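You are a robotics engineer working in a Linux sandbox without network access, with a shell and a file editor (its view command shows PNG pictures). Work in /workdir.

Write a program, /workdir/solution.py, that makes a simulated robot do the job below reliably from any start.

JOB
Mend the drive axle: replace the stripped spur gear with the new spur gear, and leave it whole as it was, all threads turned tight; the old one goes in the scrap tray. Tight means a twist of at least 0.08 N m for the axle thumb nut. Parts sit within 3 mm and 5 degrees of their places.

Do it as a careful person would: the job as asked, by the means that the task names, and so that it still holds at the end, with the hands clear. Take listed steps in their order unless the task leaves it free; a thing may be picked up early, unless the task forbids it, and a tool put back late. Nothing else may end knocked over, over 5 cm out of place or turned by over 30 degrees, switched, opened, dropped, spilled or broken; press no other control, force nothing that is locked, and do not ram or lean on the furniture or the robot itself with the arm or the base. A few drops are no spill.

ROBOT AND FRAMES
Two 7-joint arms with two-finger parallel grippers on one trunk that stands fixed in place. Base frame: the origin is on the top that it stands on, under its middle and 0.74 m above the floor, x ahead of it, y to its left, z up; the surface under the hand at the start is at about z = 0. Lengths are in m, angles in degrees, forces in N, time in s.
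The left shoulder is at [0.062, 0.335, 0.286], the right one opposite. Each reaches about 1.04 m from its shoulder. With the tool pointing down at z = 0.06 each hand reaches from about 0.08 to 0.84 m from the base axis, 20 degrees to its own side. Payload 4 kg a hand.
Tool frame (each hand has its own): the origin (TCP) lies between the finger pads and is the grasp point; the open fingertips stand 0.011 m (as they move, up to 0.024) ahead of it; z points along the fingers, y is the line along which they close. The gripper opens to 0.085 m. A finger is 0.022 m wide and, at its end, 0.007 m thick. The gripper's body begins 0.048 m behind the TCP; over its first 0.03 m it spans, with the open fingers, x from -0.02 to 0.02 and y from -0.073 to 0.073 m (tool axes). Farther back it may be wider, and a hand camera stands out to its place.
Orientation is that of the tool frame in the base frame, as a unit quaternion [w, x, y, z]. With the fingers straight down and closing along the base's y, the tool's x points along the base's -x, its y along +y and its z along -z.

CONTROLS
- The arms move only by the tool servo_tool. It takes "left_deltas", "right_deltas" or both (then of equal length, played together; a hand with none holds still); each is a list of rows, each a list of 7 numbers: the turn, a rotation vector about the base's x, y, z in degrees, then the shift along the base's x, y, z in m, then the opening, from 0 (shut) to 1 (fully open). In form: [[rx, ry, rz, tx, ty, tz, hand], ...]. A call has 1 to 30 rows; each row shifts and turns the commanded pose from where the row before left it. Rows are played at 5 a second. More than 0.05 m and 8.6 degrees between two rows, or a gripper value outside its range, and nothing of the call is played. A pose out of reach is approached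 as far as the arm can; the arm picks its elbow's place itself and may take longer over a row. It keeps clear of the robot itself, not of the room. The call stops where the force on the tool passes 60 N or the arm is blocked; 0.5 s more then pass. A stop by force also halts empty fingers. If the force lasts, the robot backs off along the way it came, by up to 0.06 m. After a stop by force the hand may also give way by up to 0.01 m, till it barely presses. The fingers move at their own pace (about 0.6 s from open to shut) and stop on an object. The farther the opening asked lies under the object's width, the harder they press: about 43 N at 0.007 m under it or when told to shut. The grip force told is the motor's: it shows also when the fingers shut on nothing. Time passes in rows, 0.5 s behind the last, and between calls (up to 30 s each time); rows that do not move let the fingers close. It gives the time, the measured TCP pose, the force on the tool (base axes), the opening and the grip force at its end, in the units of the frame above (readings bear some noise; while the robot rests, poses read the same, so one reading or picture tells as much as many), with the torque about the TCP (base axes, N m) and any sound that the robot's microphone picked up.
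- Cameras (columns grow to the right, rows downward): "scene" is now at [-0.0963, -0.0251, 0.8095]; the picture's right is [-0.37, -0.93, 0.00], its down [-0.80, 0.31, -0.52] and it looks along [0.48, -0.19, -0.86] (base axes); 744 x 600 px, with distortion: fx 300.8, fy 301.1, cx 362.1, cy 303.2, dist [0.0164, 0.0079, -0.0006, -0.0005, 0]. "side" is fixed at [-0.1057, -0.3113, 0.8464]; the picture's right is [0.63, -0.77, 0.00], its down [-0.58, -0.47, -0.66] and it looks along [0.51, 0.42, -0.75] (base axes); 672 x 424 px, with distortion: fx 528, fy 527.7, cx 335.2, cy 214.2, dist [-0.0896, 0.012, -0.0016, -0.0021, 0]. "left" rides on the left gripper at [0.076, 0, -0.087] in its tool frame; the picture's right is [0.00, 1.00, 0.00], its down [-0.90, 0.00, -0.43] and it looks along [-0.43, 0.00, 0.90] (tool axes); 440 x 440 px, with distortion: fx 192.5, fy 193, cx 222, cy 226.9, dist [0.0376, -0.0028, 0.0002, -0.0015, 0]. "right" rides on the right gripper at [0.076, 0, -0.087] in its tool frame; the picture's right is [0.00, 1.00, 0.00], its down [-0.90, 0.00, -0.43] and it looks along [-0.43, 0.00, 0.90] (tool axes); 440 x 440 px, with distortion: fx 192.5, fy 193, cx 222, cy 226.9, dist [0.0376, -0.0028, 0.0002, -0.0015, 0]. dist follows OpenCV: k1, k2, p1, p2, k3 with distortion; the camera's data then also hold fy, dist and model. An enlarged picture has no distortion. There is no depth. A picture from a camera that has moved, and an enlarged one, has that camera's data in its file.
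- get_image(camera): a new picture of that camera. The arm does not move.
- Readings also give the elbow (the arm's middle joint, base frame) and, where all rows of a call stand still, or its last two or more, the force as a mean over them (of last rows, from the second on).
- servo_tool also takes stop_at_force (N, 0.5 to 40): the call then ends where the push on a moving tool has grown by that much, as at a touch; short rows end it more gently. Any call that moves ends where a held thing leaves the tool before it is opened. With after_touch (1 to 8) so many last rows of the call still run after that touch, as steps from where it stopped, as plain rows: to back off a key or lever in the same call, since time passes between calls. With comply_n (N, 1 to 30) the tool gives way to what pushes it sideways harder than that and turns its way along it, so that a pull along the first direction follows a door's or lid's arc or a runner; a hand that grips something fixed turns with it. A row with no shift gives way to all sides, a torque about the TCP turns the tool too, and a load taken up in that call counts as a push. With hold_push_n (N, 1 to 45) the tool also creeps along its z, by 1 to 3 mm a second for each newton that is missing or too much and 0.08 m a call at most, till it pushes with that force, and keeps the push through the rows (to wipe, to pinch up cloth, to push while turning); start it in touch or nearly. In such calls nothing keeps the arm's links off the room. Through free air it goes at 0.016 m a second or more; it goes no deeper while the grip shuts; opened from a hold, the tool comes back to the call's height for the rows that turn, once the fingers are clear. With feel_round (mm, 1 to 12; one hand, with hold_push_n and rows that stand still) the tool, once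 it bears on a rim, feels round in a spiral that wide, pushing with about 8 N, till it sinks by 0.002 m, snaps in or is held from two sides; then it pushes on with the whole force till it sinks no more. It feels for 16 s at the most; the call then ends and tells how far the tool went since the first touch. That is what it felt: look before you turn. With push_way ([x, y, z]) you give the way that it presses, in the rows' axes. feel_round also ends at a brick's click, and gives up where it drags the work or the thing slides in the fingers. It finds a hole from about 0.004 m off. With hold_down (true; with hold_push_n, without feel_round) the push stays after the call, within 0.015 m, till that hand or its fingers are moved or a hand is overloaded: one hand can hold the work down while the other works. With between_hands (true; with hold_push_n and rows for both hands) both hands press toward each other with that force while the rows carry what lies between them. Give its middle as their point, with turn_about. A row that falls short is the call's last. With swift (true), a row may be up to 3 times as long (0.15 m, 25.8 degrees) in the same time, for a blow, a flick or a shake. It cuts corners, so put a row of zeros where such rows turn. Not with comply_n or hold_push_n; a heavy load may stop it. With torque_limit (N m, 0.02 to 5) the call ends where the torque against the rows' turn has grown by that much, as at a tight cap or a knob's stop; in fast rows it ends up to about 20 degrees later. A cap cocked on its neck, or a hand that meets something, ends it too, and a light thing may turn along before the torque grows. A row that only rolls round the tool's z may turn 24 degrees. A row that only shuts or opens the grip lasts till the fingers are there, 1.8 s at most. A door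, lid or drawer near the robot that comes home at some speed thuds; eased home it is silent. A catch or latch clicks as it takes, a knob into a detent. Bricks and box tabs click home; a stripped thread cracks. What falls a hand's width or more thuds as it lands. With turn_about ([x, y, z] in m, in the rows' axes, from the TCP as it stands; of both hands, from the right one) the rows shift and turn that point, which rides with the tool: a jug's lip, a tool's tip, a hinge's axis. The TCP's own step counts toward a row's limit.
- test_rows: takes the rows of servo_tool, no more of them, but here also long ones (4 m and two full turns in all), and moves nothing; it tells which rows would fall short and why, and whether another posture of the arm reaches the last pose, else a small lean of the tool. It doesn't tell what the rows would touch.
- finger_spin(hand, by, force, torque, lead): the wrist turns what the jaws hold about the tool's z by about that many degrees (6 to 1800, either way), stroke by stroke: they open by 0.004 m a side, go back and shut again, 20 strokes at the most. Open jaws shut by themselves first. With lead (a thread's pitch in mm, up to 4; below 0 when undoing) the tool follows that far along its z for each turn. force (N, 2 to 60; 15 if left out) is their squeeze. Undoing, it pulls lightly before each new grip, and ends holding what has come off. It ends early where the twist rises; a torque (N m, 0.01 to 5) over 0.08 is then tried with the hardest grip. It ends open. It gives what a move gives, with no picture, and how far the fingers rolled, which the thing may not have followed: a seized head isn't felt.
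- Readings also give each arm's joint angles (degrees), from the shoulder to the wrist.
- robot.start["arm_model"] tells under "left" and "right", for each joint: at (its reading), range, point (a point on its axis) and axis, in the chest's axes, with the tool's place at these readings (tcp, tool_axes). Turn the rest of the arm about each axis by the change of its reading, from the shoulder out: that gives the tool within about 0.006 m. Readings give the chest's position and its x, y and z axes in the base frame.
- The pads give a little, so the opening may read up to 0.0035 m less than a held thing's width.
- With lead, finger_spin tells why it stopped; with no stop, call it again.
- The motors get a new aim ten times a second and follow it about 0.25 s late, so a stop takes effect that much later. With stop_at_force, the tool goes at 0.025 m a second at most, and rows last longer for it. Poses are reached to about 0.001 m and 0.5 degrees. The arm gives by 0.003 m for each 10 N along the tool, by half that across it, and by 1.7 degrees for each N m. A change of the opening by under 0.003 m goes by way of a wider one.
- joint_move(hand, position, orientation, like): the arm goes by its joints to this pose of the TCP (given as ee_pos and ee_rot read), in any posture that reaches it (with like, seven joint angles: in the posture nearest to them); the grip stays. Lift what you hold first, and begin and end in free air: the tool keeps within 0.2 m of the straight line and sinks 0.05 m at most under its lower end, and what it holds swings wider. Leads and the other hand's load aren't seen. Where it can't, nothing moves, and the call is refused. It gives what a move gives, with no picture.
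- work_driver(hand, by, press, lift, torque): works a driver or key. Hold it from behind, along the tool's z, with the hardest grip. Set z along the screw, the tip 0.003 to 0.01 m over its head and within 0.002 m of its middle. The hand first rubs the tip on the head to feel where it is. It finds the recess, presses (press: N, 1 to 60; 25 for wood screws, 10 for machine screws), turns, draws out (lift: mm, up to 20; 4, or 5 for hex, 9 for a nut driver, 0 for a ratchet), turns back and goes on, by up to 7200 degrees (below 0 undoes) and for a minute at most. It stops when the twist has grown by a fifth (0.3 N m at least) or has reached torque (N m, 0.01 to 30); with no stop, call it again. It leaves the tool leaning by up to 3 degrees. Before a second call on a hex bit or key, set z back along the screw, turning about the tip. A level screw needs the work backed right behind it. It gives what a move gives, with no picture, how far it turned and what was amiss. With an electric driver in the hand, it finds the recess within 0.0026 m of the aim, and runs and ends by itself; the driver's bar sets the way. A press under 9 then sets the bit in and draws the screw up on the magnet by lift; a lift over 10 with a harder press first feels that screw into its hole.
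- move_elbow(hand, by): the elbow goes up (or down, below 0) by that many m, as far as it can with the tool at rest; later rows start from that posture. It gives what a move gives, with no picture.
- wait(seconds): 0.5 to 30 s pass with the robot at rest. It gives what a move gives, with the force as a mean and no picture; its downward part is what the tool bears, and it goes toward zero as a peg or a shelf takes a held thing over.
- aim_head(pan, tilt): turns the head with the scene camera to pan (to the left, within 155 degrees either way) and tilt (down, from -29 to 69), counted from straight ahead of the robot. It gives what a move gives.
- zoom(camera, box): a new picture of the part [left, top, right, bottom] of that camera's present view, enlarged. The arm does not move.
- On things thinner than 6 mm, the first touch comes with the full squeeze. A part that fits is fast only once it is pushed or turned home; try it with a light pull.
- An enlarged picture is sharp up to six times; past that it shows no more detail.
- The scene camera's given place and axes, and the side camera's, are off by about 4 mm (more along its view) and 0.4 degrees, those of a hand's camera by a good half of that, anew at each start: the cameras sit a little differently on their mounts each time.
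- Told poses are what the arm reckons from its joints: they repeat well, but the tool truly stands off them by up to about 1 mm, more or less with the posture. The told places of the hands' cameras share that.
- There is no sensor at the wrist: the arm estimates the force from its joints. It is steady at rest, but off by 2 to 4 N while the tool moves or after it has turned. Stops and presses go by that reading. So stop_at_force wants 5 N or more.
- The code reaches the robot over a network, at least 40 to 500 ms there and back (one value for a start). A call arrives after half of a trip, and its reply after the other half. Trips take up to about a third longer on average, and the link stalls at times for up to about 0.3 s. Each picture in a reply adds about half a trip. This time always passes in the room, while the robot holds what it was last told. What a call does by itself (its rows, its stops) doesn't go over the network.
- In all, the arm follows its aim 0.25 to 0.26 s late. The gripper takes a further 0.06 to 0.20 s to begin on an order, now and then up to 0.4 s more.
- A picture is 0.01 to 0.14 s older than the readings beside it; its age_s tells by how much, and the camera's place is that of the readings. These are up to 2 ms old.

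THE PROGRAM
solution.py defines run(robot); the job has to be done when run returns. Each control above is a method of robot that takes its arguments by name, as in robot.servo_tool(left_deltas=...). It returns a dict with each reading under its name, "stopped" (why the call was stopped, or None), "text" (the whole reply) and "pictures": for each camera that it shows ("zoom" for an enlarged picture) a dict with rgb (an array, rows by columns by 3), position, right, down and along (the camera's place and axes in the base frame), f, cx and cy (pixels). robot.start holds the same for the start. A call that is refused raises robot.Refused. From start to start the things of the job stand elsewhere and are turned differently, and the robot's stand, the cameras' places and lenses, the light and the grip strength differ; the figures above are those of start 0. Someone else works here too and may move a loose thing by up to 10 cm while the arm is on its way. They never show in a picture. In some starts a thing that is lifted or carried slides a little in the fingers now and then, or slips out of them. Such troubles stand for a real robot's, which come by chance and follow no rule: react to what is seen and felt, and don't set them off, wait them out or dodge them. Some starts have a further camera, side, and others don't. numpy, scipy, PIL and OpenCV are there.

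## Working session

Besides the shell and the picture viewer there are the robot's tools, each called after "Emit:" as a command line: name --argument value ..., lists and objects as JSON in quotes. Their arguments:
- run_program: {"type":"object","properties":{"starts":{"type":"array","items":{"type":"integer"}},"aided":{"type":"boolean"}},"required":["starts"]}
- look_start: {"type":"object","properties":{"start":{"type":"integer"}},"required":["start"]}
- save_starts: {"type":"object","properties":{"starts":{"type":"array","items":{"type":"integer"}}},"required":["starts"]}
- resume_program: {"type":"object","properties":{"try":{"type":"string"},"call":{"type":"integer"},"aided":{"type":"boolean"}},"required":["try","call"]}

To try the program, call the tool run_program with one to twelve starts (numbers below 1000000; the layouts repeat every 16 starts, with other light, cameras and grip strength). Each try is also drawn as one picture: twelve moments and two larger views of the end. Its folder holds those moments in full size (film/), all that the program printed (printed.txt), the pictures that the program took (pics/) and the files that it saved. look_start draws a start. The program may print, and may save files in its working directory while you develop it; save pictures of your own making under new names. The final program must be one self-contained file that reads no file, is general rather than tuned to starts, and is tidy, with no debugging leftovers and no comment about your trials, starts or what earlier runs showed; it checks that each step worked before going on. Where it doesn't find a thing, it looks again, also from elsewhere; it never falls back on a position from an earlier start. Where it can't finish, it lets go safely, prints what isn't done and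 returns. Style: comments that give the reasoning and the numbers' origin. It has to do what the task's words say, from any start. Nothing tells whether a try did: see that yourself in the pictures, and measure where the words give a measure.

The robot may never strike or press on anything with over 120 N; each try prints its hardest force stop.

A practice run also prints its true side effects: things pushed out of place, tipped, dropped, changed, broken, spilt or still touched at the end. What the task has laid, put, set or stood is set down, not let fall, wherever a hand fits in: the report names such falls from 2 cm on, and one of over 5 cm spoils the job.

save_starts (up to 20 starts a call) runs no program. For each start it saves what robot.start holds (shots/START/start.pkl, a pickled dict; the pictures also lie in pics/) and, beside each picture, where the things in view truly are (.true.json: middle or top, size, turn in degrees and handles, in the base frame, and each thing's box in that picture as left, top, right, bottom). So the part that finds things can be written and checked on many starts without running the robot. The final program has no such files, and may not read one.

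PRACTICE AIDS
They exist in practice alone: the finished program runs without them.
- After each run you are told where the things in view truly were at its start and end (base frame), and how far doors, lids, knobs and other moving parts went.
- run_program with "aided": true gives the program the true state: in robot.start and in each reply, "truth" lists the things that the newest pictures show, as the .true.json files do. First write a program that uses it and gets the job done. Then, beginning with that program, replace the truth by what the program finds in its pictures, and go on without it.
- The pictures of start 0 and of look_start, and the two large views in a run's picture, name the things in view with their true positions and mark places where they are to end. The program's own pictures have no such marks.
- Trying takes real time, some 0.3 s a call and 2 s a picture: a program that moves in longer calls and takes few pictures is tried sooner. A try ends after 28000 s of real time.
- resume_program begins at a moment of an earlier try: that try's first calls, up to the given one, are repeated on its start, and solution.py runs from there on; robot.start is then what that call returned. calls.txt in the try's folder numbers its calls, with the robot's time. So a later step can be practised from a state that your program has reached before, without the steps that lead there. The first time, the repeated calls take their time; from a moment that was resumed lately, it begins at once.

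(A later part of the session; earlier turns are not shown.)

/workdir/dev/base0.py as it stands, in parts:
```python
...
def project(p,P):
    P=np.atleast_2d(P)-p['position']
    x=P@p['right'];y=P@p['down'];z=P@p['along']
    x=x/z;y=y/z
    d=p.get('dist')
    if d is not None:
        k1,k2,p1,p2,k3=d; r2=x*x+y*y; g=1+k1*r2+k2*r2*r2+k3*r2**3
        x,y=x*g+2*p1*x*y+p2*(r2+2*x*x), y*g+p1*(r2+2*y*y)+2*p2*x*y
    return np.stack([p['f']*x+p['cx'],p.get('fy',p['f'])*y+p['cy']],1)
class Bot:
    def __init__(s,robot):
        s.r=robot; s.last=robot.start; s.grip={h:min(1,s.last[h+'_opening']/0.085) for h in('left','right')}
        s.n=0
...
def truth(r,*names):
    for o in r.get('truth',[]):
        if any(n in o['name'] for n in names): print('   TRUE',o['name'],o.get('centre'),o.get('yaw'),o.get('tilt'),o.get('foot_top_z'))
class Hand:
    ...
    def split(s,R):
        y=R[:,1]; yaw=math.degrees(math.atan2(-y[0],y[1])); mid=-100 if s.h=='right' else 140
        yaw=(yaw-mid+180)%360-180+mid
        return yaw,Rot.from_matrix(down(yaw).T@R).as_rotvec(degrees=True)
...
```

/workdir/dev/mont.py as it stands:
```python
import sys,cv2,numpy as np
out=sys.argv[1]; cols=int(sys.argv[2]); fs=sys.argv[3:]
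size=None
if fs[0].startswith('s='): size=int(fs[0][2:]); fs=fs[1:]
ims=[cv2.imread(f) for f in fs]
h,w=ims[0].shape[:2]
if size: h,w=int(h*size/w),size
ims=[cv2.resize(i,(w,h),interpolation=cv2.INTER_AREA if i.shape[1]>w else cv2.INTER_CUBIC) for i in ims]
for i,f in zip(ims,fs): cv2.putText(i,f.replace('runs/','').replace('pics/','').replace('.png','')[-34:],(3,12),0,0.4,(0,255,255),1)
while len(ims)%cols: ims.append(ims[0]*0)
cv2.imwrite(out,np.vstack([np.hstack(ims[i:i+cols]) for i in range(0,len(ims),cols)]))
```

Emit:
run_program --starts '[4,14]' --aided true

```text
start 4: the program ran to its end; ended at 70 s after 23 calls; force stops 0; side effects: none; picture: runs/009_start4/film.png
truly, at the start (base frame, m): new spur gear middle [0.46, -0.146, 0.005], turned -131.0 degrees; foam wheel middle [0.377, -0.12, 0.089], turned -90.0 degrees; thrust cone middle [0.377, -0.12, 0.109], turned -90.0 degrees; axle thumb nut middle [0.377, -0.12, 0.122], turned -90.0 degrees; stripped spur gear middle [0.377, -0.12, 0.055], turned -90.0 degrees; scrap top [0.397, 0.045, 0.004], turned -87.0 degrees; drive axle leaflet middle [0.624, -0.034, 0.133], turned -86.0 degrees; scrap tray middle [0.397, 0.045, 0.013], turned -87.0 degrees; upper wishbone middle [0.38, 0.246, 0.004], turned -94.0 degrees; cross brace middle [0.462, 0.27, 0.004], turned -85.0 degrees
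truly, at the end (base frame, m): new spur gear middle [0.46, -0.146, 0.005], turned -131.0 degrees; foam wheel middle [0.377, -0.12, 0.089], turned -90.0 degrees; thrust cone middle [0.377, -0.12, 0.109], turned -90.0 degrees; axle thumb nut middle [0.377, -0.12, 0.122], turned -90.0 degrees; stripped spur gear middle [0.377, -0.12, 0.055], turned -90.0 degrees; scrap top [0.397, 0.045, 0.004], turned -87.0 degrees; folded club t-shirt middle [0.12, -0.642, 0.031], turned -89.0 degrees; folded club t-shirt middle [0.123, -0.638, 0.01], turned -91.0 degrees; blue pit towel middle [0.391, -0.687, 0.021], its own corners [[0.355, -0.649, 0.001], [0.305, -0.758, 0.002], [0.541, -0.692, 0.001], [0.402, -0.578, 0.001]], 26% lying open

start 14: the program ran to its end; ended at 65 s after 23 calls; force stops 0; side effects: none; picture: runs/009_start14/film.png
truly, at the start (base frame, m): new spur gear middle [0.317, -0.078, 0.005], turned -38.0 degrees; foam wheel middle [0.175, 0.005, 0.089], turned -45.0 degrees; thrust cone middle [0.175, 0.005, 0.109], turned -45.0 degrees; axle thumb nut middle [0.175, 0.005, 0.122], turned -45.0 degrees; stripped spur gear middle [0.175, 0.005, 0.055], turned -45.0 degrees; scrap top [0.124, -0.085, 0.004], turned 37.0 degrees; drive axle leaflet middle [0.34, 0.172, 0.133], turned -44.0 degrees; blue pit towel middle [0.585, -0.386, 0.021], its own corners [[0.533, -0.385, 0.001], [0.574, -0.498, 0.002], [0.695, -0.284, 0.001], [0.517, -0.302, 0.001]], 26% lying open; folded club t-shirt middle [0.362, -0.547, 0.031], turned -44.0 degrees; folded club t-shirt middle [0.361, -0.542, 0.01], turned -46.0 degrees
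truly, at the end (base frame, m): new spur gear middle [0.317, -0.078, 0.005], turned -38.0 degrees; foam wheel middle [0.175, 0.005, 0.089], turned -45.0 degrees; thrust cone middle [0.175, 0.005, 0.109], turned -45.0 degrees; axle thumb nut middle [0.175, 0.005, 0.122], turned -45.0 degrees; stripped spur gear middle [0.175, 0.005, 0.055], turned -45.0 degrees; scrap top [0.124, -0.085, 0.004], turned 37.0 degrees; folded club t-shirt middle [0.362, -0.547, 0.031], turned -44.0 degrees; folded club t-shirt middle [0.361, -0.542, 0.01], turned -46.0 degrees; scrap tray middle [0.124, -0.085, 0.013], turned 37.0 degrees; blue pit towel middle [0.585, -0.386, 0.021], its own corners [[0.533, -0.385, 0.001], [0.574, -0.498, 0.002], [0.695, -0.284, 0.001], [0.517, -0.302, 0.001]], 26% lying open
```

```bash
cd /workdir; for s in 4 14; do echo == $s; cat runs/009_start$s/log.txt | sed 's/q \[[^]]*\] F.*ez/ez/' | cut -c1-250 | paste -sd' ' | sed 's/ left /\n left /g; s/ right /\n right /g'; done; cd runs; python3 ../dev/mont.py ../pics/a.png 4 s=420 $(ls 009_start{4,14}/pics/*scene.png | grep -v 000)
```

```text
== 4
[113.6, -26.7, 72.4, 98.3, 25.4, 90.2, 137.0] [28.6, 26.0, -13.3, 63.5, 5.8, 91.1, 139.6]
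 right [0, -5, 0, 95, 0, 90, 90] [ 0.3377 -0.3287  0.3955] [4.4, -5.1, 3.7, 95.1, 0.5, 89.9, 89.3]  t 5.9 p [0.338, -0.3284, 0.3954] ez 0.7051 |  []
 right [-70, -5, 0, 95, 0, 90, 90] [ 0.1562 -0.5905  0.3955] [-65.3, -5.1, 4.2, 95.2, 0.4, 90.0, 89.3]  t 9.9 p [0.156, -0.5905, 0.3952] ez 0.705 |  []
 left [50, 20, 0, 90, 0, 70, 90] [ 0.3413 -0.0074  0.2642] [47.3, 20.0, -3.7, 90.1, 1.3, 69.7, 88.6]  t 14.0 p [0.3409, -0.0073, 0.2636] ez 0.6808 |  []
 left [60, 35, 0, 75, 0, 70, 0] [ 0.3272 -0.1355  0.2135] [59.9, 34.9, -0.2, 75.2, 0.1, 69.8, 0.1]  t 19.5 p [0.3271, -0.1353, 0.2131] ez 0.631 |  []  t 22.2 p [0.3265, -0.1361, 0.2137] ez 0.5248 |  [] [95.9, 54.5, 81.2, 77.0, -53.7, 90.4, -104.9]  t 26.1 p [0.3282, -0.1351, 0.2136] ez 0.6209 |  [] [46.7, 37.5, -24.5, 74.1, 15.6, 71.7, -11.7]  t 30.4 p [0.3274, -0.1355, 0.2139] ez 0.5372 |  [] [28.5, 54.2, -73.3, 73.8, 51.2, 86.4, 107.7]  t 34.2 p [0.3269, -0.1359, 0.2136] ez 0.619 |  [] [77.9, 37.1, 32.5, 76.0, -20.0, 72.4, 15.1]  t 38.5 p [0.3274, -0.1353, 0.2136] ez 0.521 |  [] [95.9, 55.1, 82.2, 76.9, -54.5, 91.1, -104.4]  t 42.4 p [0.3272, -0.1359, 0.2141] ez 0.6231 |  [] [47.2, 37.1, -23.2, 74.6, 14.4, 71.0, -10.9]
 left [60, 35, 0, 75, 0, 70, 0] [ 0.3272 -0.1355  0.2135] [59.4, 35.0, -1.0, 75.1, 0.4, 69.8, -0.4]  t 45.7 p [0.3269, -0.1359, 0.2136] ez 0.631 |  []
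 left [61, 35, 0, 75, 0, 70, 0] [ 0.319  -0.1401  0.2135] [60.2, 35.0, -1.4, 75.1, 0.7, 69.8, -0.6]  t 46.7 p [0.3185, -0.1405, 0.2135] ez 0.6311 |  []
 left [61, 35, 0, 75, 0, 70, 150] [ 0.319  -0.1401  0.2135] [58.3, 35.2, -4.6, 74.8, 2.8, 70.0, 147.9]  t 55.1 p [0.3188, -0.1404, 0.2134] ez 0.6302 |  []
 left [75, 65, 0, 20, 0, 95, 0] [ 0.2384 -0.3412  0.1815] [75.1, 65.0, 0.6, 20.0, -0.6, 95.1, 0.3]  t 63.5 p [0.2381, -0.3412, 0.1817] ez 0.4639 |  []
 right [-70, -5, 0, 20, 0, 20, 90] [ 0.1372 -0.5384  1.2622] [-65.8, -4.9, 2.3, 19.8, 2.4, 20.1, 89.3]  t 69.4 p [0.1375, -0.5392, 1.2623] ez 0.7052 |  []
== 14
[-52.7, 27.3, -85.4, 81.8, 27.3, 95.1, 150.5] [36.8, 11.7, -3.1, 75.6, 0.6, 92.7, 140.2]
 right [0, -5, 0, 95, 0, 90, 90] [ 0.3376 -0.3287  0.3955] [-4.2, -5.0, -3.6, 95.0, -0.4, 89.8, 90.6]  t 4.6 p [0.338, -0.3288, 0.395] ez 0.705 |  []
 right [-70, -5, 0, 95, 0, 90, 90] [ 0.1561 -0.5905  0.3955] [-64.5, -5.1, 5.1, 95.1, 0.2, 90.0, 89.5]  t 8.5 p [0.1562, -0.5908, 0.3954] ez 0.7051 |  []
 left [50, 20, 0, 90, 0, 70, 90] [ 0.3414 -0.0074  0.2642] [49.3, 20.0, -1.1, 90.0, 0.6, 70.0, 89.4]  t 12.1 p [0.341, -0.0074, 0.2645] ez 0.681 |  []
 left [60, 35, 0, 75, 0, 70, 0] [ 0.3273 -0.1356  0.2135] [60.0, 35.1, 0.2, 74.8, -0.2, 70.3, 0.5]  t 17.5 p [0.3276, -0.1353, 0.2136] ez 0.63 |  []  t 20.0 p [0.3273, -0.1355, 0.2128] ez 0.5239 |  [] [95.7, 54.5, 81.1, 76.9, -53.7, 90.5, -104.8]  t 23.5 p [0.3276, -0.1354, 0.2133] ez 0.621 |  [] [46.7, 37.6, -24.4, 74.0, 15.3, 71.8, -11.5]  t 27.5 p [0.3277, -0.1351, 0.2133] ez 0.536 |  [] [28.6, 54.2, -73.2, 73.6, 51.1, 86.5, 107.8]  t 30.9 p [0.3273, -0.1357, 0.213] ez 0.6201 |  [] [78.3, 37.0, 32.8, 76.2, -20.0, 72.2, 15.3]  t 35.0 p [0.3274, -0.1351, 0.2127] ez 0.5211 |  [] [95.9, 55.1, 82.2, 77.0, -54.4, 91.1, -104.2]  t 38.4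 p [0.3278, -0.136, 0.2131] ez 0.6221 |  [] [47.5, 37.3, -23.0, 74.2, 14.6, 71.5, -11.2]
 left [60, 35, 0, 75, 0, 70, 0] [ 0.3273 -0.1356  0.2135] [59.3, 34.9, -1.2, 75.2, 0.8, 69.8, -0.5]  t 41.4 p [0.3273, -0.135, 0.2138] ez 0.6311 |  []
 left [61, 35, 0, 75, 0, 70, 0] [ 0.3191 -0.1401  0.2135] [60.2, 35.0, -1.5, 75.1, 1.1, 69.7, -0.8]  t 42.2 p [0.3195, -0.1401, 0.213] ez 0.6309 |  []
 left [61, 35, 0, 75, 0, 70, 150] [ 0.3191 -0.1401  0.2135] [58.3, 35.2, -4.7, 75.0, 2.8, 69.9, 147.8]  t 50.5 p [0.3192, -0.1397, 0.2133] ez 0.6302 |  []
 left [75, 65, 0, 20, 0, 95, 0] [ 0.2385 -0.3413  0.1815] [75.4, 65.1, 2.6, 19.7, -2.3, 95.3, 0.7]  t 58.8 p [0.2388, -0.341, 0.1813] ez 0.463 |  []
 right [-70, -5, 0, 20, 0, 20, 90] [ 0.1371 -0.5382  1.2622] [-66.8, -5.0, 1.5, 20.1, 2.4, 19.9, 89.4]  t 64.5 p [0.1375, -0.5391, 1.2619] ez 0.7049 |  []
```

View /workdir/pics/a.png

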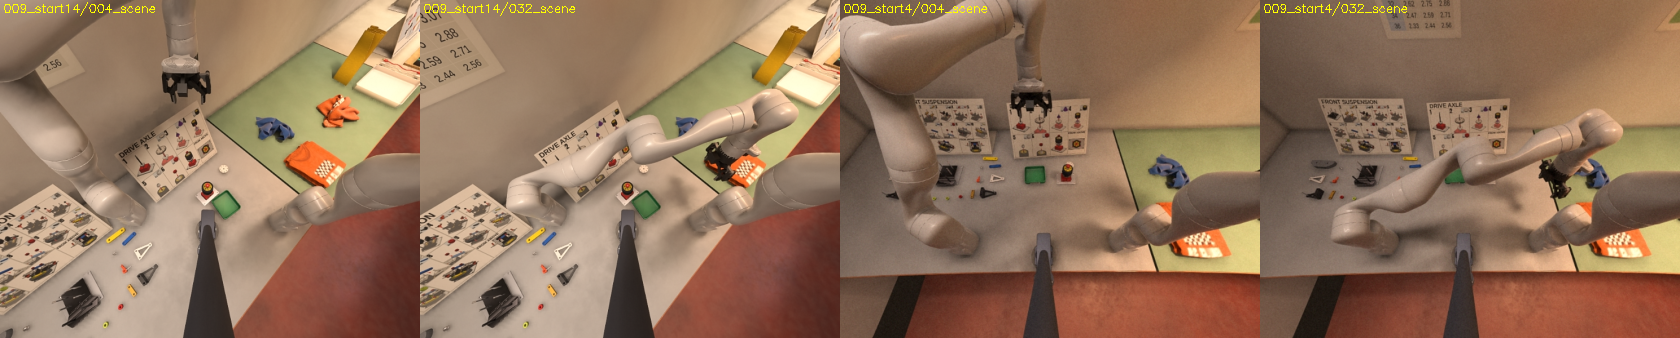

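```bash
cd /workdir; cat > dev/ortho.py <<'EOF'
import pickle,sys,numpy as np,cv2
sys.path.insert(0,'dev')
from base0 import project
def prof(f,z,c0,rmax):
    p=pickle.load(open(f,'rb'))
    s=0.0001;n=int(rmax/s)
    g=np.arange(-n,n+1)*s
    X,Y=np.meshgrid(g+c0[0],g+c0[1])
    uv=project(p,np.stack([X.ravel(),Y.ravel(),np.full(X.size,z)],1)).astype('f').reshape(*X.shape,2)
    im=cv2.remap(p['rgb'][:,:,::-1],uv[...,0],uv[...,1],cv2.INTER_CUBIC)
    im=cv2.resize(im,(500,500)); im=(255*(im/255.)**0.6).astype('uint8')
    for k in range(-int(rmax*1000),int(rmax*1000)+1):
        x=int(250+k/1000/rmax*250); cv2.line(im,(x,250-(8 if k%5==0 else 3)),(x,250),(255,255,0),1)
    return im
d='runs/005_start0/'
ims=[prof(d+'nut_tab.pkl',0.011,[.329,-.169],.015),prof(d+'cone_tab.pkl',0.014,[.268,-.17],.015),prof(d+'hub_tab.pkl',0.019,[.239,-.098],.025),prof(d+'wheel_tab.pkl',0.034,[.33,-.27],.035),prof('runs/006_start0/new_tab.pkl',0.01,[.26,.032],.03),prof(d+'tip.pkl',0.126,[.377,-.066],.012)]
cv2.imwrite('pics/a.png',np.vstack([np.hstack(ims[:3]),np.hstack(ims[3:])]))
EOF
python3 dev/ortho.py
```

```text
(no output)
```

View /workdir/pics/a.png

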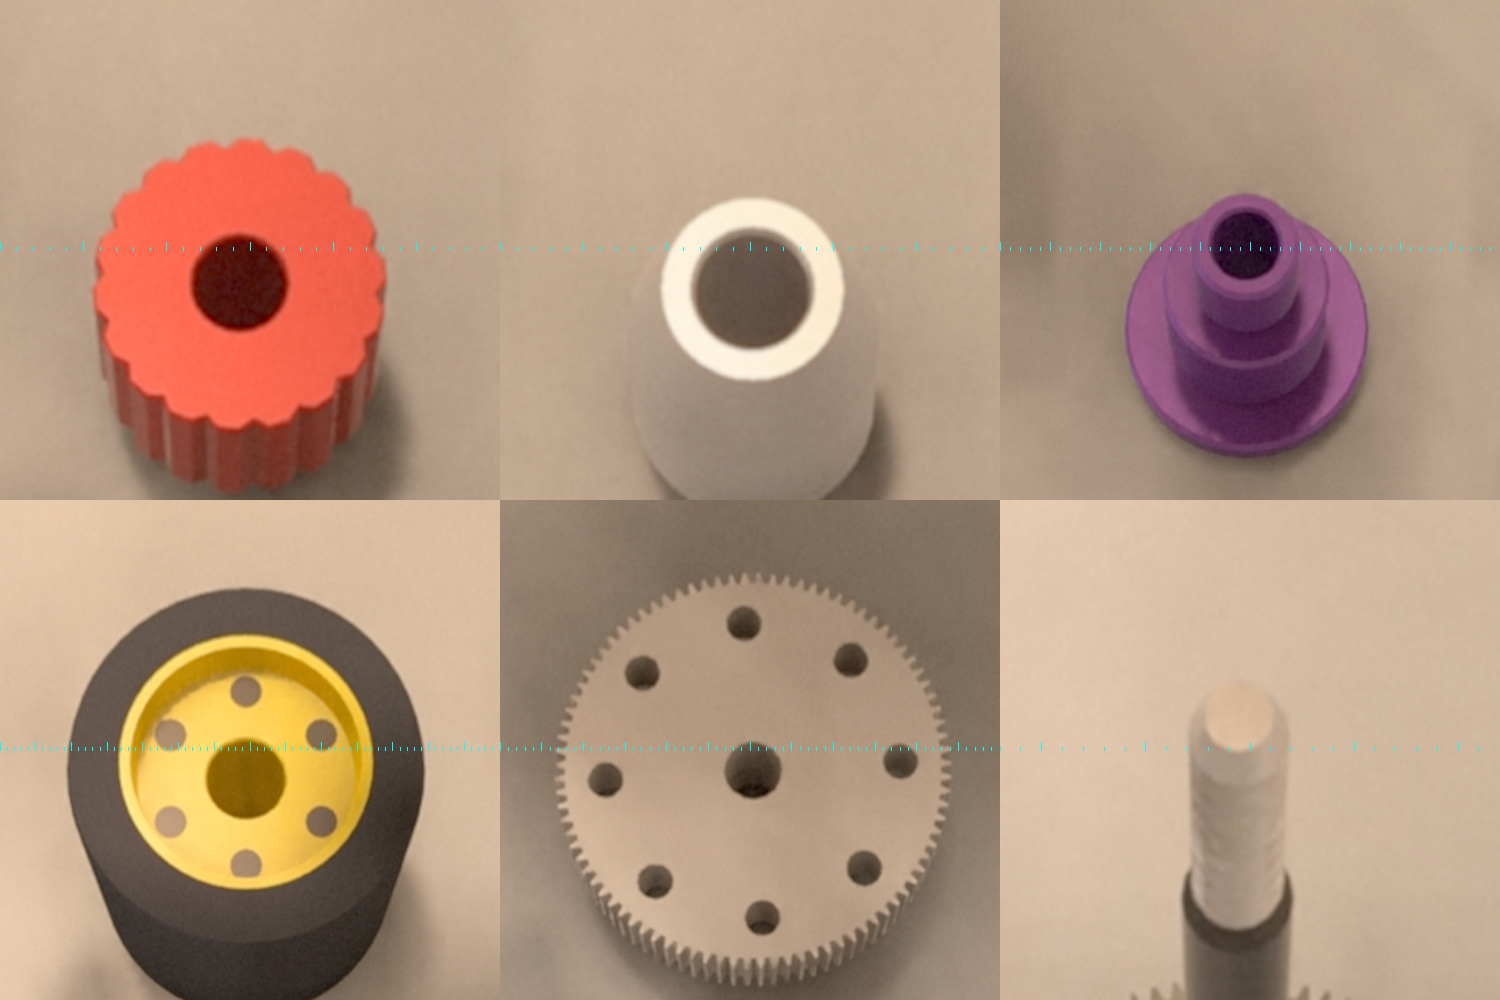

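```bash
mkdir -p /workdir/src; cd /workdir; cat > src/00_head.py <<'EOF'
"""Mend the drive axle: swap the stripped spur gear for the new one.

The axle stands upright in a clamp.  Its leaflet gives the order from below: spur gear,
drive hub, foam wheel, thrust cone, thumb nut.  One arm takes the parts off, stands them
on free bench, lays the old gear in the scrap tray and builds the axle up again.

All parts are bodies of revolution, so one tool finds them everywhere: the edges that a
part would show in some pose are matched with the edges in enlarged pictures.  Lengths
are in metres and angles in degrees, but the parts' drawings are in millimetres.
"""
import math
from collections import namedtuple

import cv2
import numpy as np
from scipy import ndimage
from scipy.optimize import least_squares
from scipy.spatial.transform import Rotation

MM = 0.001
X, Y, Z = np.eye(3)
DOWN = np.diag([-1.0, 1.0, -1.0])  # the tool's axes with the fingers straight down


class Trouble(Exception):
    """A step did not work; the state of the job must be looked at anew."""


def turn(axis, degrees=1.0):
    return Rotation.from_rotvec(np.asarray(axis, float) * degrees, degrees=True).as_matrix()


def rotvec(matrix):
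    return Rotation.from_matrix(matrix).as_rotvec(degrees=True)


def heading(vector):
    return math.degrees(math.atan2(vector[1], vector[0]))


def wrap(angle, period=360.0):
    return (angle + period / 2) % period - period / 2


def at(point, z):
    return np.array([point[0], point[1], z], float)


def apart(a, b):
    """Distance as seen from above."""
    return math.hypot(a[0] - b[0], a[1] - b[1])


def tilt_of(axes):
    return math.degrees(math.acos(np.clip(axes[2, 2], -1, 1)))


def fingertip(opening):
    """How far the fingertips stand ahead of the TCP (gauged against the bench top)."""
    return float(np.interp(opening, [0.017, 0.027, 0.048, 0.060, 0.085],
                           [0.0244, 0.0241, 0.0220, 0.0194, 0.0113]))

EOF
cat > src/10_shapes.py <<'EOF'

# ---------------------------------------------------------------- the parts' shapes

class Shape:
    """A body of revolution about z, with its foot at z = 0.

    outlines: closed (radius, height) polygons of its cross-section;
    rings: (radius, height, weight) of the circles that show as edges;
    spots: (count, pitch radius, radius, height) of a circle of holes or dots.
    """
    CELL = 0.1 * MM

    def __init__(self, outlines, rings, spots=()):
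        self.outlines, self.rings, self.spots = outlines, list(rings), list(spots)
        corners = np.concatenate(outlines) * MM
        self.radius, self.height = corners.max(axis=0)
        self.period = 360.0 / spots[0][0] if spots else None
        solid = np.zeros((int(self.height / self.CELL) + 3, int(self.radius / self.CELL) + 3), np.uint8)
        for outline in outlines:
            cv2.fillPoly(solid, [np.round(np.array(outline) * MM / self.CELL).astype(np.int32)], 1)
        solid[0] = 0
        self.solid = cv2.erode(solid, np.ones((5, 5), np.uint8))  # an edge must not hide itself
        circles = [(0.0, 0.0, r, z, weight, int(16 + 2.5 * r)) for r, z, weight in rings]
        for count, pitch, r, z in spots:
            circles += [(pitch * math.cos(a), pitch * math.sin(a), r, z, 1.0, 14)
                        for a in np.arange(count) * 2 * math.pi / count]
        points, tangents, weights = [], [], []
        for x, y, r, z, weight, count in circles:
            a = np.arange(count) * 2 * math.pi / count
            points.append(np.stack([x + r * np.cos(a), y + r * np.sin(a), z + 0 * a], 1) * MM)
            tangents.append(np.stack([-np.sin(a), np.cos(a), 0 * a], 1))
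            weights.append(np.full(count, weight))
        self.circles = [np.concatenate(v) for v in (points, tangents, weights)]
        # Outlines run up their outer side, so the rising stretches are the outer walls.
        self.walls = [np.array([*a, *b]) * MM for outline in outlines
                      for a, b in zip(outline, outline[1:]) if b[1] - a[1] > 3]

    def edges(self, eye):
        """Points, tangents and weights of the edges that an eye at this place sees."""
        points, tangents, weights = ([v] for v in self.circles)
        for r0, z0, r1, z1 in self.walls:
            slope = (r1 - r0) / (z1 - z0)
            grazing = (r0 + slope * (eye[2] - z0)) / max(math.hypot(eye[0], eye[1]), 1e-6)
            if abs(grazing) >= 1:
                continue
            z = np.linspace(z0, z1, int(5 + (z1 - z0) / (2 * MM)))[1:-1]
            r = r0 + slope * (z - z0)
            for side in (-1, 1):
                a = math.atan2(eye[1], eye[0]) + side * math.acos(grazing)
                points.append(np.stack([r * math.cos(a), r * math.sin(a), z], 1))
                tangents.append(np.tile([slope * math.cos(a), slope * math.sin(a), 1.0], (len(z), 1)))
                weights.append(np.ones(len(z)))
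        points, tangents, weights = (np.concatenate(v) for v in (points, tangents, weights))
        rays = eye - points
        rays /= np.linalg.norm(rays, axis=1, keepdims=True)
        steps = np.geomspace(0.5 * MM, self.height + 2 * self.radius, 50)
        probes = points[:, None] + rays[:, None] * steps[:, None]
        rows = np.clip(probes[..., 2] / self.CELL, 0, len(self.solid) - 1).astype(int)
        columns = np.minimum(np.hypot(probes[..., 0], probes[..., 1]) / self.CELL, self.solid.shape[1] - 1)
        seen = ~self.solid[rows, columns.astype(int)].any(axis=1)
        return points[seen], tangents[seen], weights[seen]


def stacked(shown, hiding=()):
    """One shape from (shape, height) pairs on one axis; those hiding show no rings."""
    outlines = [[(r, z + lift / MM) for r, z in outline]
                for shape, lift in [*shown, *hiding] for outline in shape.outlines]
    rings = [(r, z + lift / MM, weight) for shape, lift in shown for r, z, weight in shape.rings]
    spots = [(*spot[:3], spot[3] + lift / MM) for shape, lift in shown for spot in shape.spots]
    whole = Shape(outlines, rings, spots)
    whole.walls = [wall + [0, lift, 0, lift] for shape, lift in shown for wall in shape.walls]
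    return whole


# The drawings were measured in rectified close-ups of the parts.
NUT_SHAPE = Shape([[(8.5, 0), (8.5, 11), (2.9, 11), (2.9, 0)]],
                  [(8.45, 11, 1), (2.9, 11, 2), (8.45, 0, 0.7), (2.9, 0, 2)])
CONE_SHAPE = Shape([[(7.7, 0), (7.7, 9), (5.5, 14), (3.6, 14), (3.6, 0)]],
                   [(5.5, 14, 1.5), (3.6, 14, 1.5), (7.7, 0, 1), (3.6, 0, 1.5)])
WHEEL_SHAPE = Shape([[(24.8, 0), (26, 1.5), (26, 32.5), (24.8, 34), (16, 34), (16, 30), (5.7, 30), (5.7, 0)]],
                    [(17.8, 34, 1.5), (16, 34, 0.7), (5.7, 30, 1.5), (26, 32.5, 0.3), (26, 1.5, 0.5),
                     (17.8, 0, 1.5), (5.7, 0, 1.5)], [(6, 12.5, 2.2, 30)])
HUB_SHAPE = Shape([[(13.5, 0), (13.5, 3), (8.7, 3), (8.7, 12), (5.3, 12), (5.3, 18.4), (4.7, 19), (3.5, 19), (3.5, 0)]],
                  [(3.5, 19, 1.5), (5.3, 18.4, 1), (8.7, 12, 0.7), (13.5, 3, 1), (13.5, 0, 1), (3.5, 0, 1.5)])
GEAR_SHAPE = Shape([[(23.5, 0), (23.5, 10), (3.5, 10), (3.5, 0)]],
                   [(3.5, 10, 1.5), (3.5, 0, 1.5)], [(8, 18, 2.1, 10), (8, 18, 2.1, 0)])
SHAFT_SHAPE = Shape([[(3.17, 50), (3.17, 111), (2.4, 112), (2.4, 124.5), (1.7, 126), (0, 126), (0, 50)]],
                    [(1.7, 126, 1), (2.4, 112, 1)])

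EOF
cat > src/20_view.py <<'EOF'

# ---------------------------------------------------------------- pictures and edge fits

Pose = namedtuple("Pose", "axes origin")
Fit = namedtuple("Fit", "pose match")  # match: the share of the expected edges that are there


class View:
    """An enlarged picture (these have no distortion) with its camera's pose."""

    def __init__(self, picture, tool=None, opening=0.0):
        self.rgb = picture["rgb"]
        self.size = np.array(self.rgb.shape[1::-1])
        self.f, self.centre = picture["f"], np.array([picture["cx"], picture["cy"]])
        told = np.array([picture["right"], picture["down"], picture["along"]]).T
        self.told = Pose(Rotation.from_matrix(told).as_matrix(), np.array(picture["position"], float))
        self.axes, self.eye = self.told
        self.tool, self.opening = tool, opening
        # In logarithms an edge is as strong in the hand's shadow as in full light.
        smooth = cv2.GaussianBlur(np.log(self.rgb.astype(np.float32) + 25), (0, 0), 1.0)
        self.gx = cv2.Sobel(smooth, cv2.CV_32F, 1, 0, scale=0.125)
        self.gy = cv2.Sobel(smooth, cv2.CV_32F, 0, 1, scale=0.125)
        xx, yy, xy = (self.gx ** 2).sum(2), (self.gy ** 2).sum(2), (self.gx * self.gy).sum(2)
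        self.strength = np.sqrt(xx + yy)
        self.grain = max(3.0 * float(np.median(self.strength)), 0.008)
        # The edges' doubled angle ignores which side is the brighter; clutter sums to nothing.
        self.field = np.dstack([xx - yy, 2 * xy]) / (xx + yy + self.grain ** 2)[..., None]

    def correct(self, mount):
        """Apply the mount's error: a shift in mm and a turn in degrees, in the camera's axes."""
        self.eye = self.told.origin + self.told.axes @ mount[:3] * MM
        self.axes = self.told.axes @ turn(mount[3:])
        return self

    def pixels(self, points):
        local = (points - self.eye) @ self.axes
        return self.f * local[..., :2] / np.maximum(local[..., 2:], 1e-3) + self.centre

    def on_level(self, pixels, z):
        """Where the rays of these pixels meet the level z."""
        flat = (np.asarray(pixels, float) - self.centre) / self.f
        rays = np.concatenate([flat, np.ones_like(flat[..., :1])], -1) @ self.axes.T
        return self.eye + rays * (z - self.eye[2]) / np.minimum(rays[..., 2:], -1e-3)

    def shows(self, points):
        """Which points lie in the picture and are not behind this camera's own fingers."""
        pixels = self.pixels(points)
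        shown = ((pixels > 3) & (pixels < self.size - 4)).all(axis=-1)
        if self.tool is not None:
            eye = (self.eye - self.tool.origin) @ self.tool.axes
            rays = (points - self.eye) @ self.tool.axes + 1e-9
            pad, tip = self.opening / 2 - 0.4 * MM, fingertip(self.opening)
            boxes = [[(-0.022, -0.075, -0.08), (0.022, 0.075, -0.046)]]
            for side in (-1, 1):
                boxes.append([(-0.012, side * pad, -0.05), (0.012, side * (pad + 0.009), tip + MM)])
                boxes.append([(-0.015, side * (pad + 0.006), -0.05), (0.015, side * (pad + 0.03), tip - 0.017)])
            for box in np.array(boxes):
                cuts = (box[:, None] - eye) / rays
                enters, leaves = cuts.min(axis=0).max(axis=-1), cuts.max(axis=0).min(axis=-1)
                shown &= (enters > leaves) | (enters > 1)
        return shown

    def expected(self, shape, pose):
        """The shape's edges in this picture: its own points, pixels, normals and weights."""
        own, tangents, weights = shape.edges((self.eye - pose.origin) @ pose.axes)
        points = own @ pose.axes.T + pose.origin
        pixels = self.pixels(points)
        along = self.pixels(points + 1e-4 * tangents @ pose.axes.T) - pixels
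        normals = along[:, ::-1] * [1, -1] / (np.linalg.norm(along, axis=1, keepdims=True) + 1e-12)
        shown = self.shows(points)
        return own[shown], pixels[shown], normals[shown], weights[shown]

    def nearest_edges(self, pixels, normals, reach):
        """Along each normal: how far off the likeliest edge lies, and how clear it is (0 to 1)."""
        offsets = np.arange(-reach - 1, reach + 1.1, 0.5)
        probes = (pixels[:, None] + normals[:, None] * offsets[:, None]).astype(np.float32)
        gx, gy = (cv2.remap(g, probes, None, cv2.INTER_LINEAR) for g in (self.gx, self.gy))
        across = ((gx * normals[:, :1, None] + gy * normals[:, 1:, None]) ** 2).sum(2)
        total = (gx ** 2 + gy ** 2).sum(2)
        clear = (across / (total + self.grain ** 2) * across / (total + 1e-12))[:, 1:-1]
        before, here, after = across[:, :-2], across[:, 1:-1], across[:, 2:]
        clear = clear * ((here >= before) & (here > after))
        best = np.argmax(clear * here ** 0.15 * np.exp(-0.7 * (offsets[1:-1] / reach) ** 2), axis=1)
        before, here, after, clear = (v[np.arange(len(best)), best] for v in (before, here, after, clear))
        vertex = np.clip(0.5 * (after - before) / (2 * here - before - after + 1e-12), -1, 1)
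        return offsets[1:-1][best] + 0.5 * vertex, clear

    def match(self, shape, pose):
        _, pixels, normals, weights = self.expected(shape, pose)
        if len(pixels) < 20:
            return 0.0
        return float(np.average(self.nearest_edges(pixels, normals, 1.0)[1], weights=weights))

    def sweep(self, shape, pose, reach, blur=1.5):
        """Slide the shape's edges over the picture by up to reach pixels: best score and shift."""
        _, pixels, normals, weights = self.expected(shape, pose)
        if len(pixels) < 20:
            return -1.0, np.zeros(2)
        cells = np.round(pixels).astype(int)
        low, high = cells.min(axis=0) - 5, cells.max(axis=0) + 6
        doubled = np.stack([normals[:, 0] ** 2 - normals[:, 1] ** 2, 2 * normals.prod(axis=1)], 1)
        template = np.zeros((*(high - low)[::-1], 2), np.float32)
        np.add.at(template, tuple((cells - low).T[::-1]), doubled * (weights / weights.sum())[:, None])
        reach = int(reach)
        cut = np.float32([[1, 0, reach - low[0]], [0, 1, reach - low[1]]])
        window = cv2.warpAffine(self.field, cut, tuple(int(n) for n in high - low + 2 * reach))
        scores = cv2.matchTemplate(window, cv2.GaussianBlur(template, (0, 0), blur), cv2.TM_CCORR)
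        _, score, _, where = cv2.minMaxLoc(scores)
        return score, np.array(where, float) - reach


def refine(shape, views, place, spread, reaches=(6, 4, 2.5, 2)):
    """Fit the numbers x, from zero on, so that the shape at place(x) meets the pictures' edges.

    spread says how large each number may be expected to be; it holds those that the
    pictures leave open.  Returns the fit and x.
    """
    spread = np.array(spread, float)
    x = np.zeros(len(spread))
    for reach in reaches:
        pose, found = place(x), []
        for view in views:
            own, pixels, normals, weights = view.expected(shape, pose)
            if len(own) >= 20:
                offsets, clear = view.nearest_edges(pixels, normals, reach)
                found.append((view, own, pixels + normals * offsets[:, None], normals, weights * clear))

        def misses(x):
            pose, rows = place(x), [x / spread]
            for view, own, edge, normals, weights in found:
                miss = ((view.pixels(own @ pose.axes.T + pose.origin) - edge) * normals).sum(axis=1)
                # Cauchy's loss: an edge that belongs to something else pulls little.
                rows.append(np.sign(miss) * np.sqrt(2 * weights * np.log1p((3 * miss / reach) ** 2)))
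            return np.concatenate(rows)

        x = least_squares(misses, x, max_nfev=8).x
    pose = place(x)
    return Fit(pose, float(np.mean([view.match(shape, pose) for view in views]))), x


def spins(shape, pose, step):
    """The pose turned about its own axis through all that looks different."""
    angles = np.arange(0, shape.period, step) if shape.period else [0.0]
    return [Pose(pose.axes @ turn(Z, angle), pose.origin) for angle in angles]


def middle_of(shape, pose):
    return pose.origin + pose.axes[:, 2] * shape.height / 2


def slide_to_match(shape, view, poses, reach):
    """For each pose its best place within reach on its own level, the best first."""
    ranked = []
    for pose in poses:
        mark = pose.origin + pose.axes @ shape.edges((view.eye - pose.origin) @ pose.axes)[0].mean(axis=0)
        score, shift = view.sweep(shape, pose, reach * view.f / np.linalg.norm(mark - view.eye))
        moved = view.on_level(view.pixels(mark) + shift, mark[2]) - mark
        ranked.append(Fit(Pose(pose.axes, pose.origin + moved), score))
    return sorted(ranked, key=lambda fit: -fit.match)


def locate(shape, view, pose, reach, rise=0.01, lean=0.01):
    """Find a shape near a pose; it may be rise mm off that level and lean degrees off that axis."""
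    pose = slide_to_match(shape, view, spins(shape, pose, 3.0), reach)[0].pose
    # Perspective changes with the place, so a second, short sweep follows.
    pose = slide_to_match(shape, view, spins(shape, pose, 3.0), min(reach, 3 * MM))[0].pose
    return refine(shape, [view], lambda x: Pose(turn(x[3:]) @ pose.axes, pose.origin + x[:3] * MM),
                  [3, 3, rise, lean, lean, 5])[0]

EOF
cat > dev/vt.py <<'EOF'
import pickle,glob,sys,time
for f in sorted(glob.glob('/workdir/src/*.py')): exec(compile(open(f).read(),f,'exec'))
def q2R(q): return Rotation.from_quat([q[1],q[2],q[3],q[0]]).as_matrix()
def load(f,h='right'):
    p=pickle.load(open(f,'rb'));s=p.get('state')
    v=View(p,Pose(q2R(s[h+'_ee_rot']),np.array(s[h+'_ee_pos'])),s[h+'_opening']) if s else View(p)
    v.truth={o['name']:o for o in p.get('truth') or []};return v
def draw(v,shape=None,pose=None,txt='',size=440,crop=None):
    im=(255*(v.rgb[:,:,::-1]/255.)**0.7).astype('uint8');o=np.zeros(2)
    if crop:
        c=np.clip(v.pixels(middle_of(shape,pose)),crop,v.size-crop).astype(int);o=c-crop;im=im[o[1]:o[1]+2*crop,o[0]:o[0]+2*crop]
    k=size/im.shape[1];im=cv2.resize(im,None,fx=k,fy=k,interpolation=cv2.INTER_CUBIC if k>1 else cv2.INTER_AREA)
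    if shape is not None:
        _,px,n,w=v.expected(shape,pose)
        if len(px):
            c=v.nearest_edges(px,n,1.0)[1]
            for p,ci in zip(px,c): cv2.circle(im,tuple(np.round(((p-o+.5)*k-.5)*16).astype(int).tolist()),16,(0,255,0) if ci>.4 else (255,0,0),-1,cv2.LINE_AA,4)
    cv2.putText(im,txt,(3,14),0,0.45,(0,0,0),3);cv2.putText(im,txt,(3,14),0,0.45,(0,255,255),1);return im
def mont(ims,cols,f='/workdir/pics/a.png'):
    h=max(i.shape[0] for i in ims);w=max(i.shape[1] for i in ims)
    ims=[cv2.copyMakeBorder(i,0,h-i.shape[0],0,w-i.shape[1],0) for i in ims]
    while len(ims)%cols: ims.append(ims[0]*0)
    cv2.imwrite(f,np.vstack([np.hstack(ims[i:i+cols]) for i in range(0,len(ims),cols)]))
np.set_printoptions(precision=2,suppress=True,linewidth=180)
EOF
cat > dev/t1.py <<'EOF'
exec(open('dev/vt.py').read())
S=stacked([(WHEEL_SHAPE,.072),(NUT_SHAPE,.1166)],[(CONE_SHAPE,.102)])
ims=[]
for s in (1,2,4,6,14):
    vs=[load(f'runs/008_start{s}/cal{i}.pkl') for i in range(7)]
    A=at(vs[0].truth['foam wheel']['centre'],0);t=time.time()
    fits=[locate(S,v,Pose(np.eye(3),A),0.012,rise=3) for v in vs]
    P=np.array([f.pose.origin+.11*Z for f in fits])
    def res(x):
        out=[x[:6]/[2,2,3,.3,.3,.3]*.2]
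        for v,p in zip(vs,P):
            loc=(p-v.told.origin)@v.told.axes;v.correct(x[:6]);out.append((v.eye+v.axes@loc-A-.11*Z-at(x[6:],0)*MM)/MM)
        return np.concatenate(out)
    x0=least_squares(res,np.zeros(8)).x
    def place(x):
        for v in vs:v.correct(x0[:6]+x[:6])
        return Pose(fits[3].pose.axes@turn(Z,x[8]),A+at(x0[6:]+x[6:8],0)*MM)
    f,x=refine(S,vs,place,[2,2,3,.3,.3,.3,3,3,5])
    print(s,np.array([f.match for f in fits]),x0,x0+x[:8],round(f.match,2),round(time.time()-t,1))
    fits=[locate(S,v,f.pose,0.003,rise=3) for v in vs]
    print('   ',*[(g.pose.origin-f.pose.origin)/MM for g in fits])
    if s in(1,4,14): ims+=[draw(vs[i],S,f.pose,str(s),size=500) for i in(3,)]
    pickle.dump((x0+x[:8],f.pose.axes,f.pose.origin),open(f'dev/cal{s}.pkl','wb'))
mont(ims,3)
EOF
python3 dev/t1.py
```

```text
1 [0.73 0.7  0.65 0.63 0.61 0.57 0.62] [ 1.08  0.8  -0.   -0.16  0.12  0.26 -0.26 -0.47] [ 1.09  2.3  -0.81  0.34  0.12  0.31 -0.29 -0.44] 0.7 3.3
    [0.31 0.48 1.04] [0.02 0.05 1.64] [ 0.1  -0.03 -0.07] [0.04 0.15 0.41] [ 0.07  0.05 -0.05] [-0.07  0.16 -0.26] [0.18 0.29 0.71]
2 [0.77 0.68 0.43 0.38 0.45 0.63 0.44] [-1.42 -8.13  2.43 -2.64 -0.34 -0.38 -0.76 -0.13] [-2.3   0.4   4.7   0.37 -0.18 -0.11 -0.59  0.34] 0.69 3.5
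    [0.21 0.4  0.89] [0.   0.05 1.72] [ 0.01 -0.01 -0.02] [0.15 0.1  0.29] [ 0.19 -0.1   0.46] [-0.03  0.24 -0.54] [0.11 0.3  0.31]
4 [0.69 0.71 0.57 0.58 0.57 0.56 0.57] [-1.93 -0.61  3.52  0.18  0.09  0.03 -0.54  0.61] [-2.2   1.13  2.22  0.78  0.17 -0.01 -0.52  0.75] 0.65 3.6
    [0.38 0.72 1.62] [0.05 0.06 1.93] [-0.24  0.11  0.31] [0.18 0.24 0.52] [ 0.11 -0.07  0.37] [ 0.13 -0.16  0.4 ] [0.18 0.08 0.5 ]
6 [0.71 0.78 0.62 0.65 0.56 0.61 0.65] [ 0.74 -0.66 -0.39 -0.47 -0.08  0.09 -0.03  0.64] [ 0.74  0.93 -1.92  0.1  -0.09  0.11 -0.02  0.73] 0.6 3.8
    [0.76 1.19 2.48] [0.05 0.15 2.1 ] [-0.52  0.32  0.81] [0.33 0.32 0.85] [ 0.68 -0.22  0.9 ] [-0.04 -0.6   1.4 ] [0.12 0.35 0.98]
14 [0.75 0.64 0.68 0.66 0.69 0.64 0.66] [ 1.65 -0.59 -2.77 -0.21 -0.17 -0.15 -0.43 -0.34] [ 1.55  1.26 -3.73  0.46 -0.12 -0.19 -0.4  -0.24] 0.61 3.9
    [0.75 0.86 1.56] [ 0.02 -0.02  1.68] [-0.21  0.22  0.57] [0.01 0.15 0.48] [0.25 0.02 0.31] [-0.19 -0.43  0.14] [0.24 0.13 0.38]
```

View /workdir/pics/a.png

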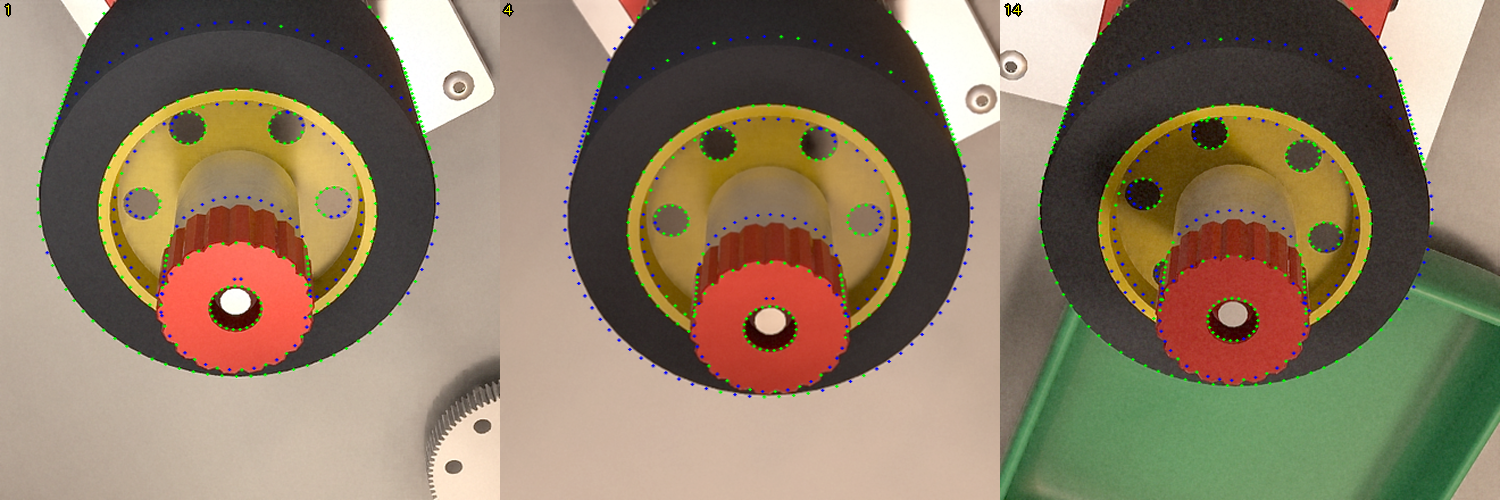

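```bash
cd /workdir; cat > dev/t2.py <<'EOF'
exec(open('dev/vt.py').read())
names='rim_o rim_i rimz tyreR tyreZ topR pitch dotr dotz nutR nutZ boreR footZ'.split()
g0=np.array([17.8,16.4,106,26,105,25.1,12.5,2.2,102,8.45,127.6,2.9,118.5])
def build(g):
    d=dict(zip(names,g))
    S=Shape([[(26,72),(26,104.7),(25,105.9),(16.4,105.9),(16.4,102),(0,102),(0,72)],[(7.7,102),(7.7,111),(5.5,116),(0,116),(0,102)],[(8.4,118.5),(8.4,127.3),(2.9,127.3),(2.9,118.5)]],
      [(17.8,106,1.5),(16.4,106,1),(26,105,1),(25.1,106,1),(8.45,127.6,1),(2.9,127.6,2),(8.45,118.5,1)],[(6,12.5,2.2,102)])
    S.walls=[]
    return S
S=build(g0);base=S.circles[0].copy();rad=np.hypot(base[:,0],base[:,1]);ang=np.arctan2(base[:,1],base[:,0])
idx=np.concatenate([[k]*int(16+2.5*r[0]) for k,r in enumerate(S.rings)]+[[7]*84])
def pts(g):
    d=dict(zip(names,g))
    rz=np.array([(d['rim_o'],d['rimz']),(d['rim_i'],d['rimz']),(d['tyreR'],d['tyreZ']),(d['topR'],106),(d['nutR'],d['nutZ']),(d['boreR'],d['nutZ']),(d['nutR'],d['footZ']),(0,d['dotz'])])[idx]
    P=np.stack([rz[:,0]*np.cos(ang),rz[:,0]*np.sin(ang),rz[:,1]],1)
    a=np.repeat(np.arange(6)*np.pi/3,14);b=np.tile(np.arange(14)*2*np.pi/14,6)
    P[idx==7,0]=d['pitch']*np.cos(a)+d['dotr']*np.cos(b);P[idx==7,1]=d['pitch']*np.sin(a)+d['dotr']*np.sin(b)
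    return P*MM
starts=(1,2,4,6,14);VS=[[load(f'runs/008_start{s}/cal{i}.pkl') for i in range(7)] for s in starts]
x=[g0]
for s in starts:
    m,ax,o=pickle.load(open(f'dev/cal{s}.pkl','rb'));x.append([*m[:6],*o[:2]/MM,heading(ax[:,0])])
x=np.concatenate(x);n=len(g0)
for reach in (5,3,2,2,1.5):
    data=[];P=pts(x[:n])
    for k,vs in enumerate(VS):
        c=x[n+9*k:n+9*k+9];pose=Pose(turn(Z,c[8]),at(c[6:8]*MM,0))
        for v in vs:
            v.correct(c[:6]);own,px,nm,w=v.expected(S,pose)
            ii=np.array([np.argmin(np.abs(base-o).sum(1)) for o in own]);px=v.pixels(P[ii]@pose.axes.T+pose.origin)
            eye=(v.eye-pose.origin)@pose.axes;near=(own[:,:2]@eye[:2])/np.linalg.norm(eye[:2])
            w=w*~((idx[ii]==2)&(near>0))*~((idx[ii]==3)&(near<0.01))
            o,cl=v.nearest_edges(px,nm,reach);data.append((k,v,ii,px+nm*o[:,None],nm,w*cl))
    def res(x):
        P=pts(x[:n]);out=[(x[:n]-g0)]
        for k,v,ii,e,nm,w in data:
            c=x[n+9*k:n+9*k+9];v.correct(c[:6]);m=((v.pixels(P[ii]@turn(Z,c[8]).T+at(c[6:8]*MM,0))-e)*nm).sum(1)
            A=nm*np.sqrt(w)[:,None];sh=np.linalg.solve(A.T@A+np.eye(2)*1.0,A.T@(m*np.sqrt(w)));m=m-nm@sh
            out+=[np.sign(m)*np.sqrt(2*w*np.log1p((3*m/reach)**2)),sh*2]
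        for k in range(5): out.append(x[n+9*k:n+9*k+6]/[2,2,3,.25,.25,.25]*2)
        return np.concatenate(out)
    x=least_squares(res,x,max_nfev=10).x
print({k:round(float(v),2) for k,v in zip(names,x)});print(x[n:].reshape(5,9))
EOF
python3 dev/t2.py
```

```text
{'rim_o': 17.99, 'rim_i': 16.5, 'rimz': 105.76, 'tyreR': 25.58, 'tyreZ': 104.84, 'topR': 25.7, 'pitch': 12.78, 'dotr': 2.34, 'dotz': 101.83, 'nutR': 8.93, 'nutZ': 127.27, 'boreR': 2.96, 'footZ': 119.07}
[[   1.12    1.68   -1.06    0.17    0.1     0.2   276.73  -70.36   30.06]
 [  -2.34   -0.38    4.36    0.13   -0.17   -0.12  276.46 -119.55   30.21]
 [  -2.01   -0.36    1.72    0.29    0.11    0.03  376.57 -119.33   30.12]
 [   0.65   -0.33   -2.31   -0.31   -0.03    0.13  175.04    5.63   14.94]
 [   1.13    0.13   -3.65    0.1     0.03   -0.04  174.77    4.71   14.99]]
```

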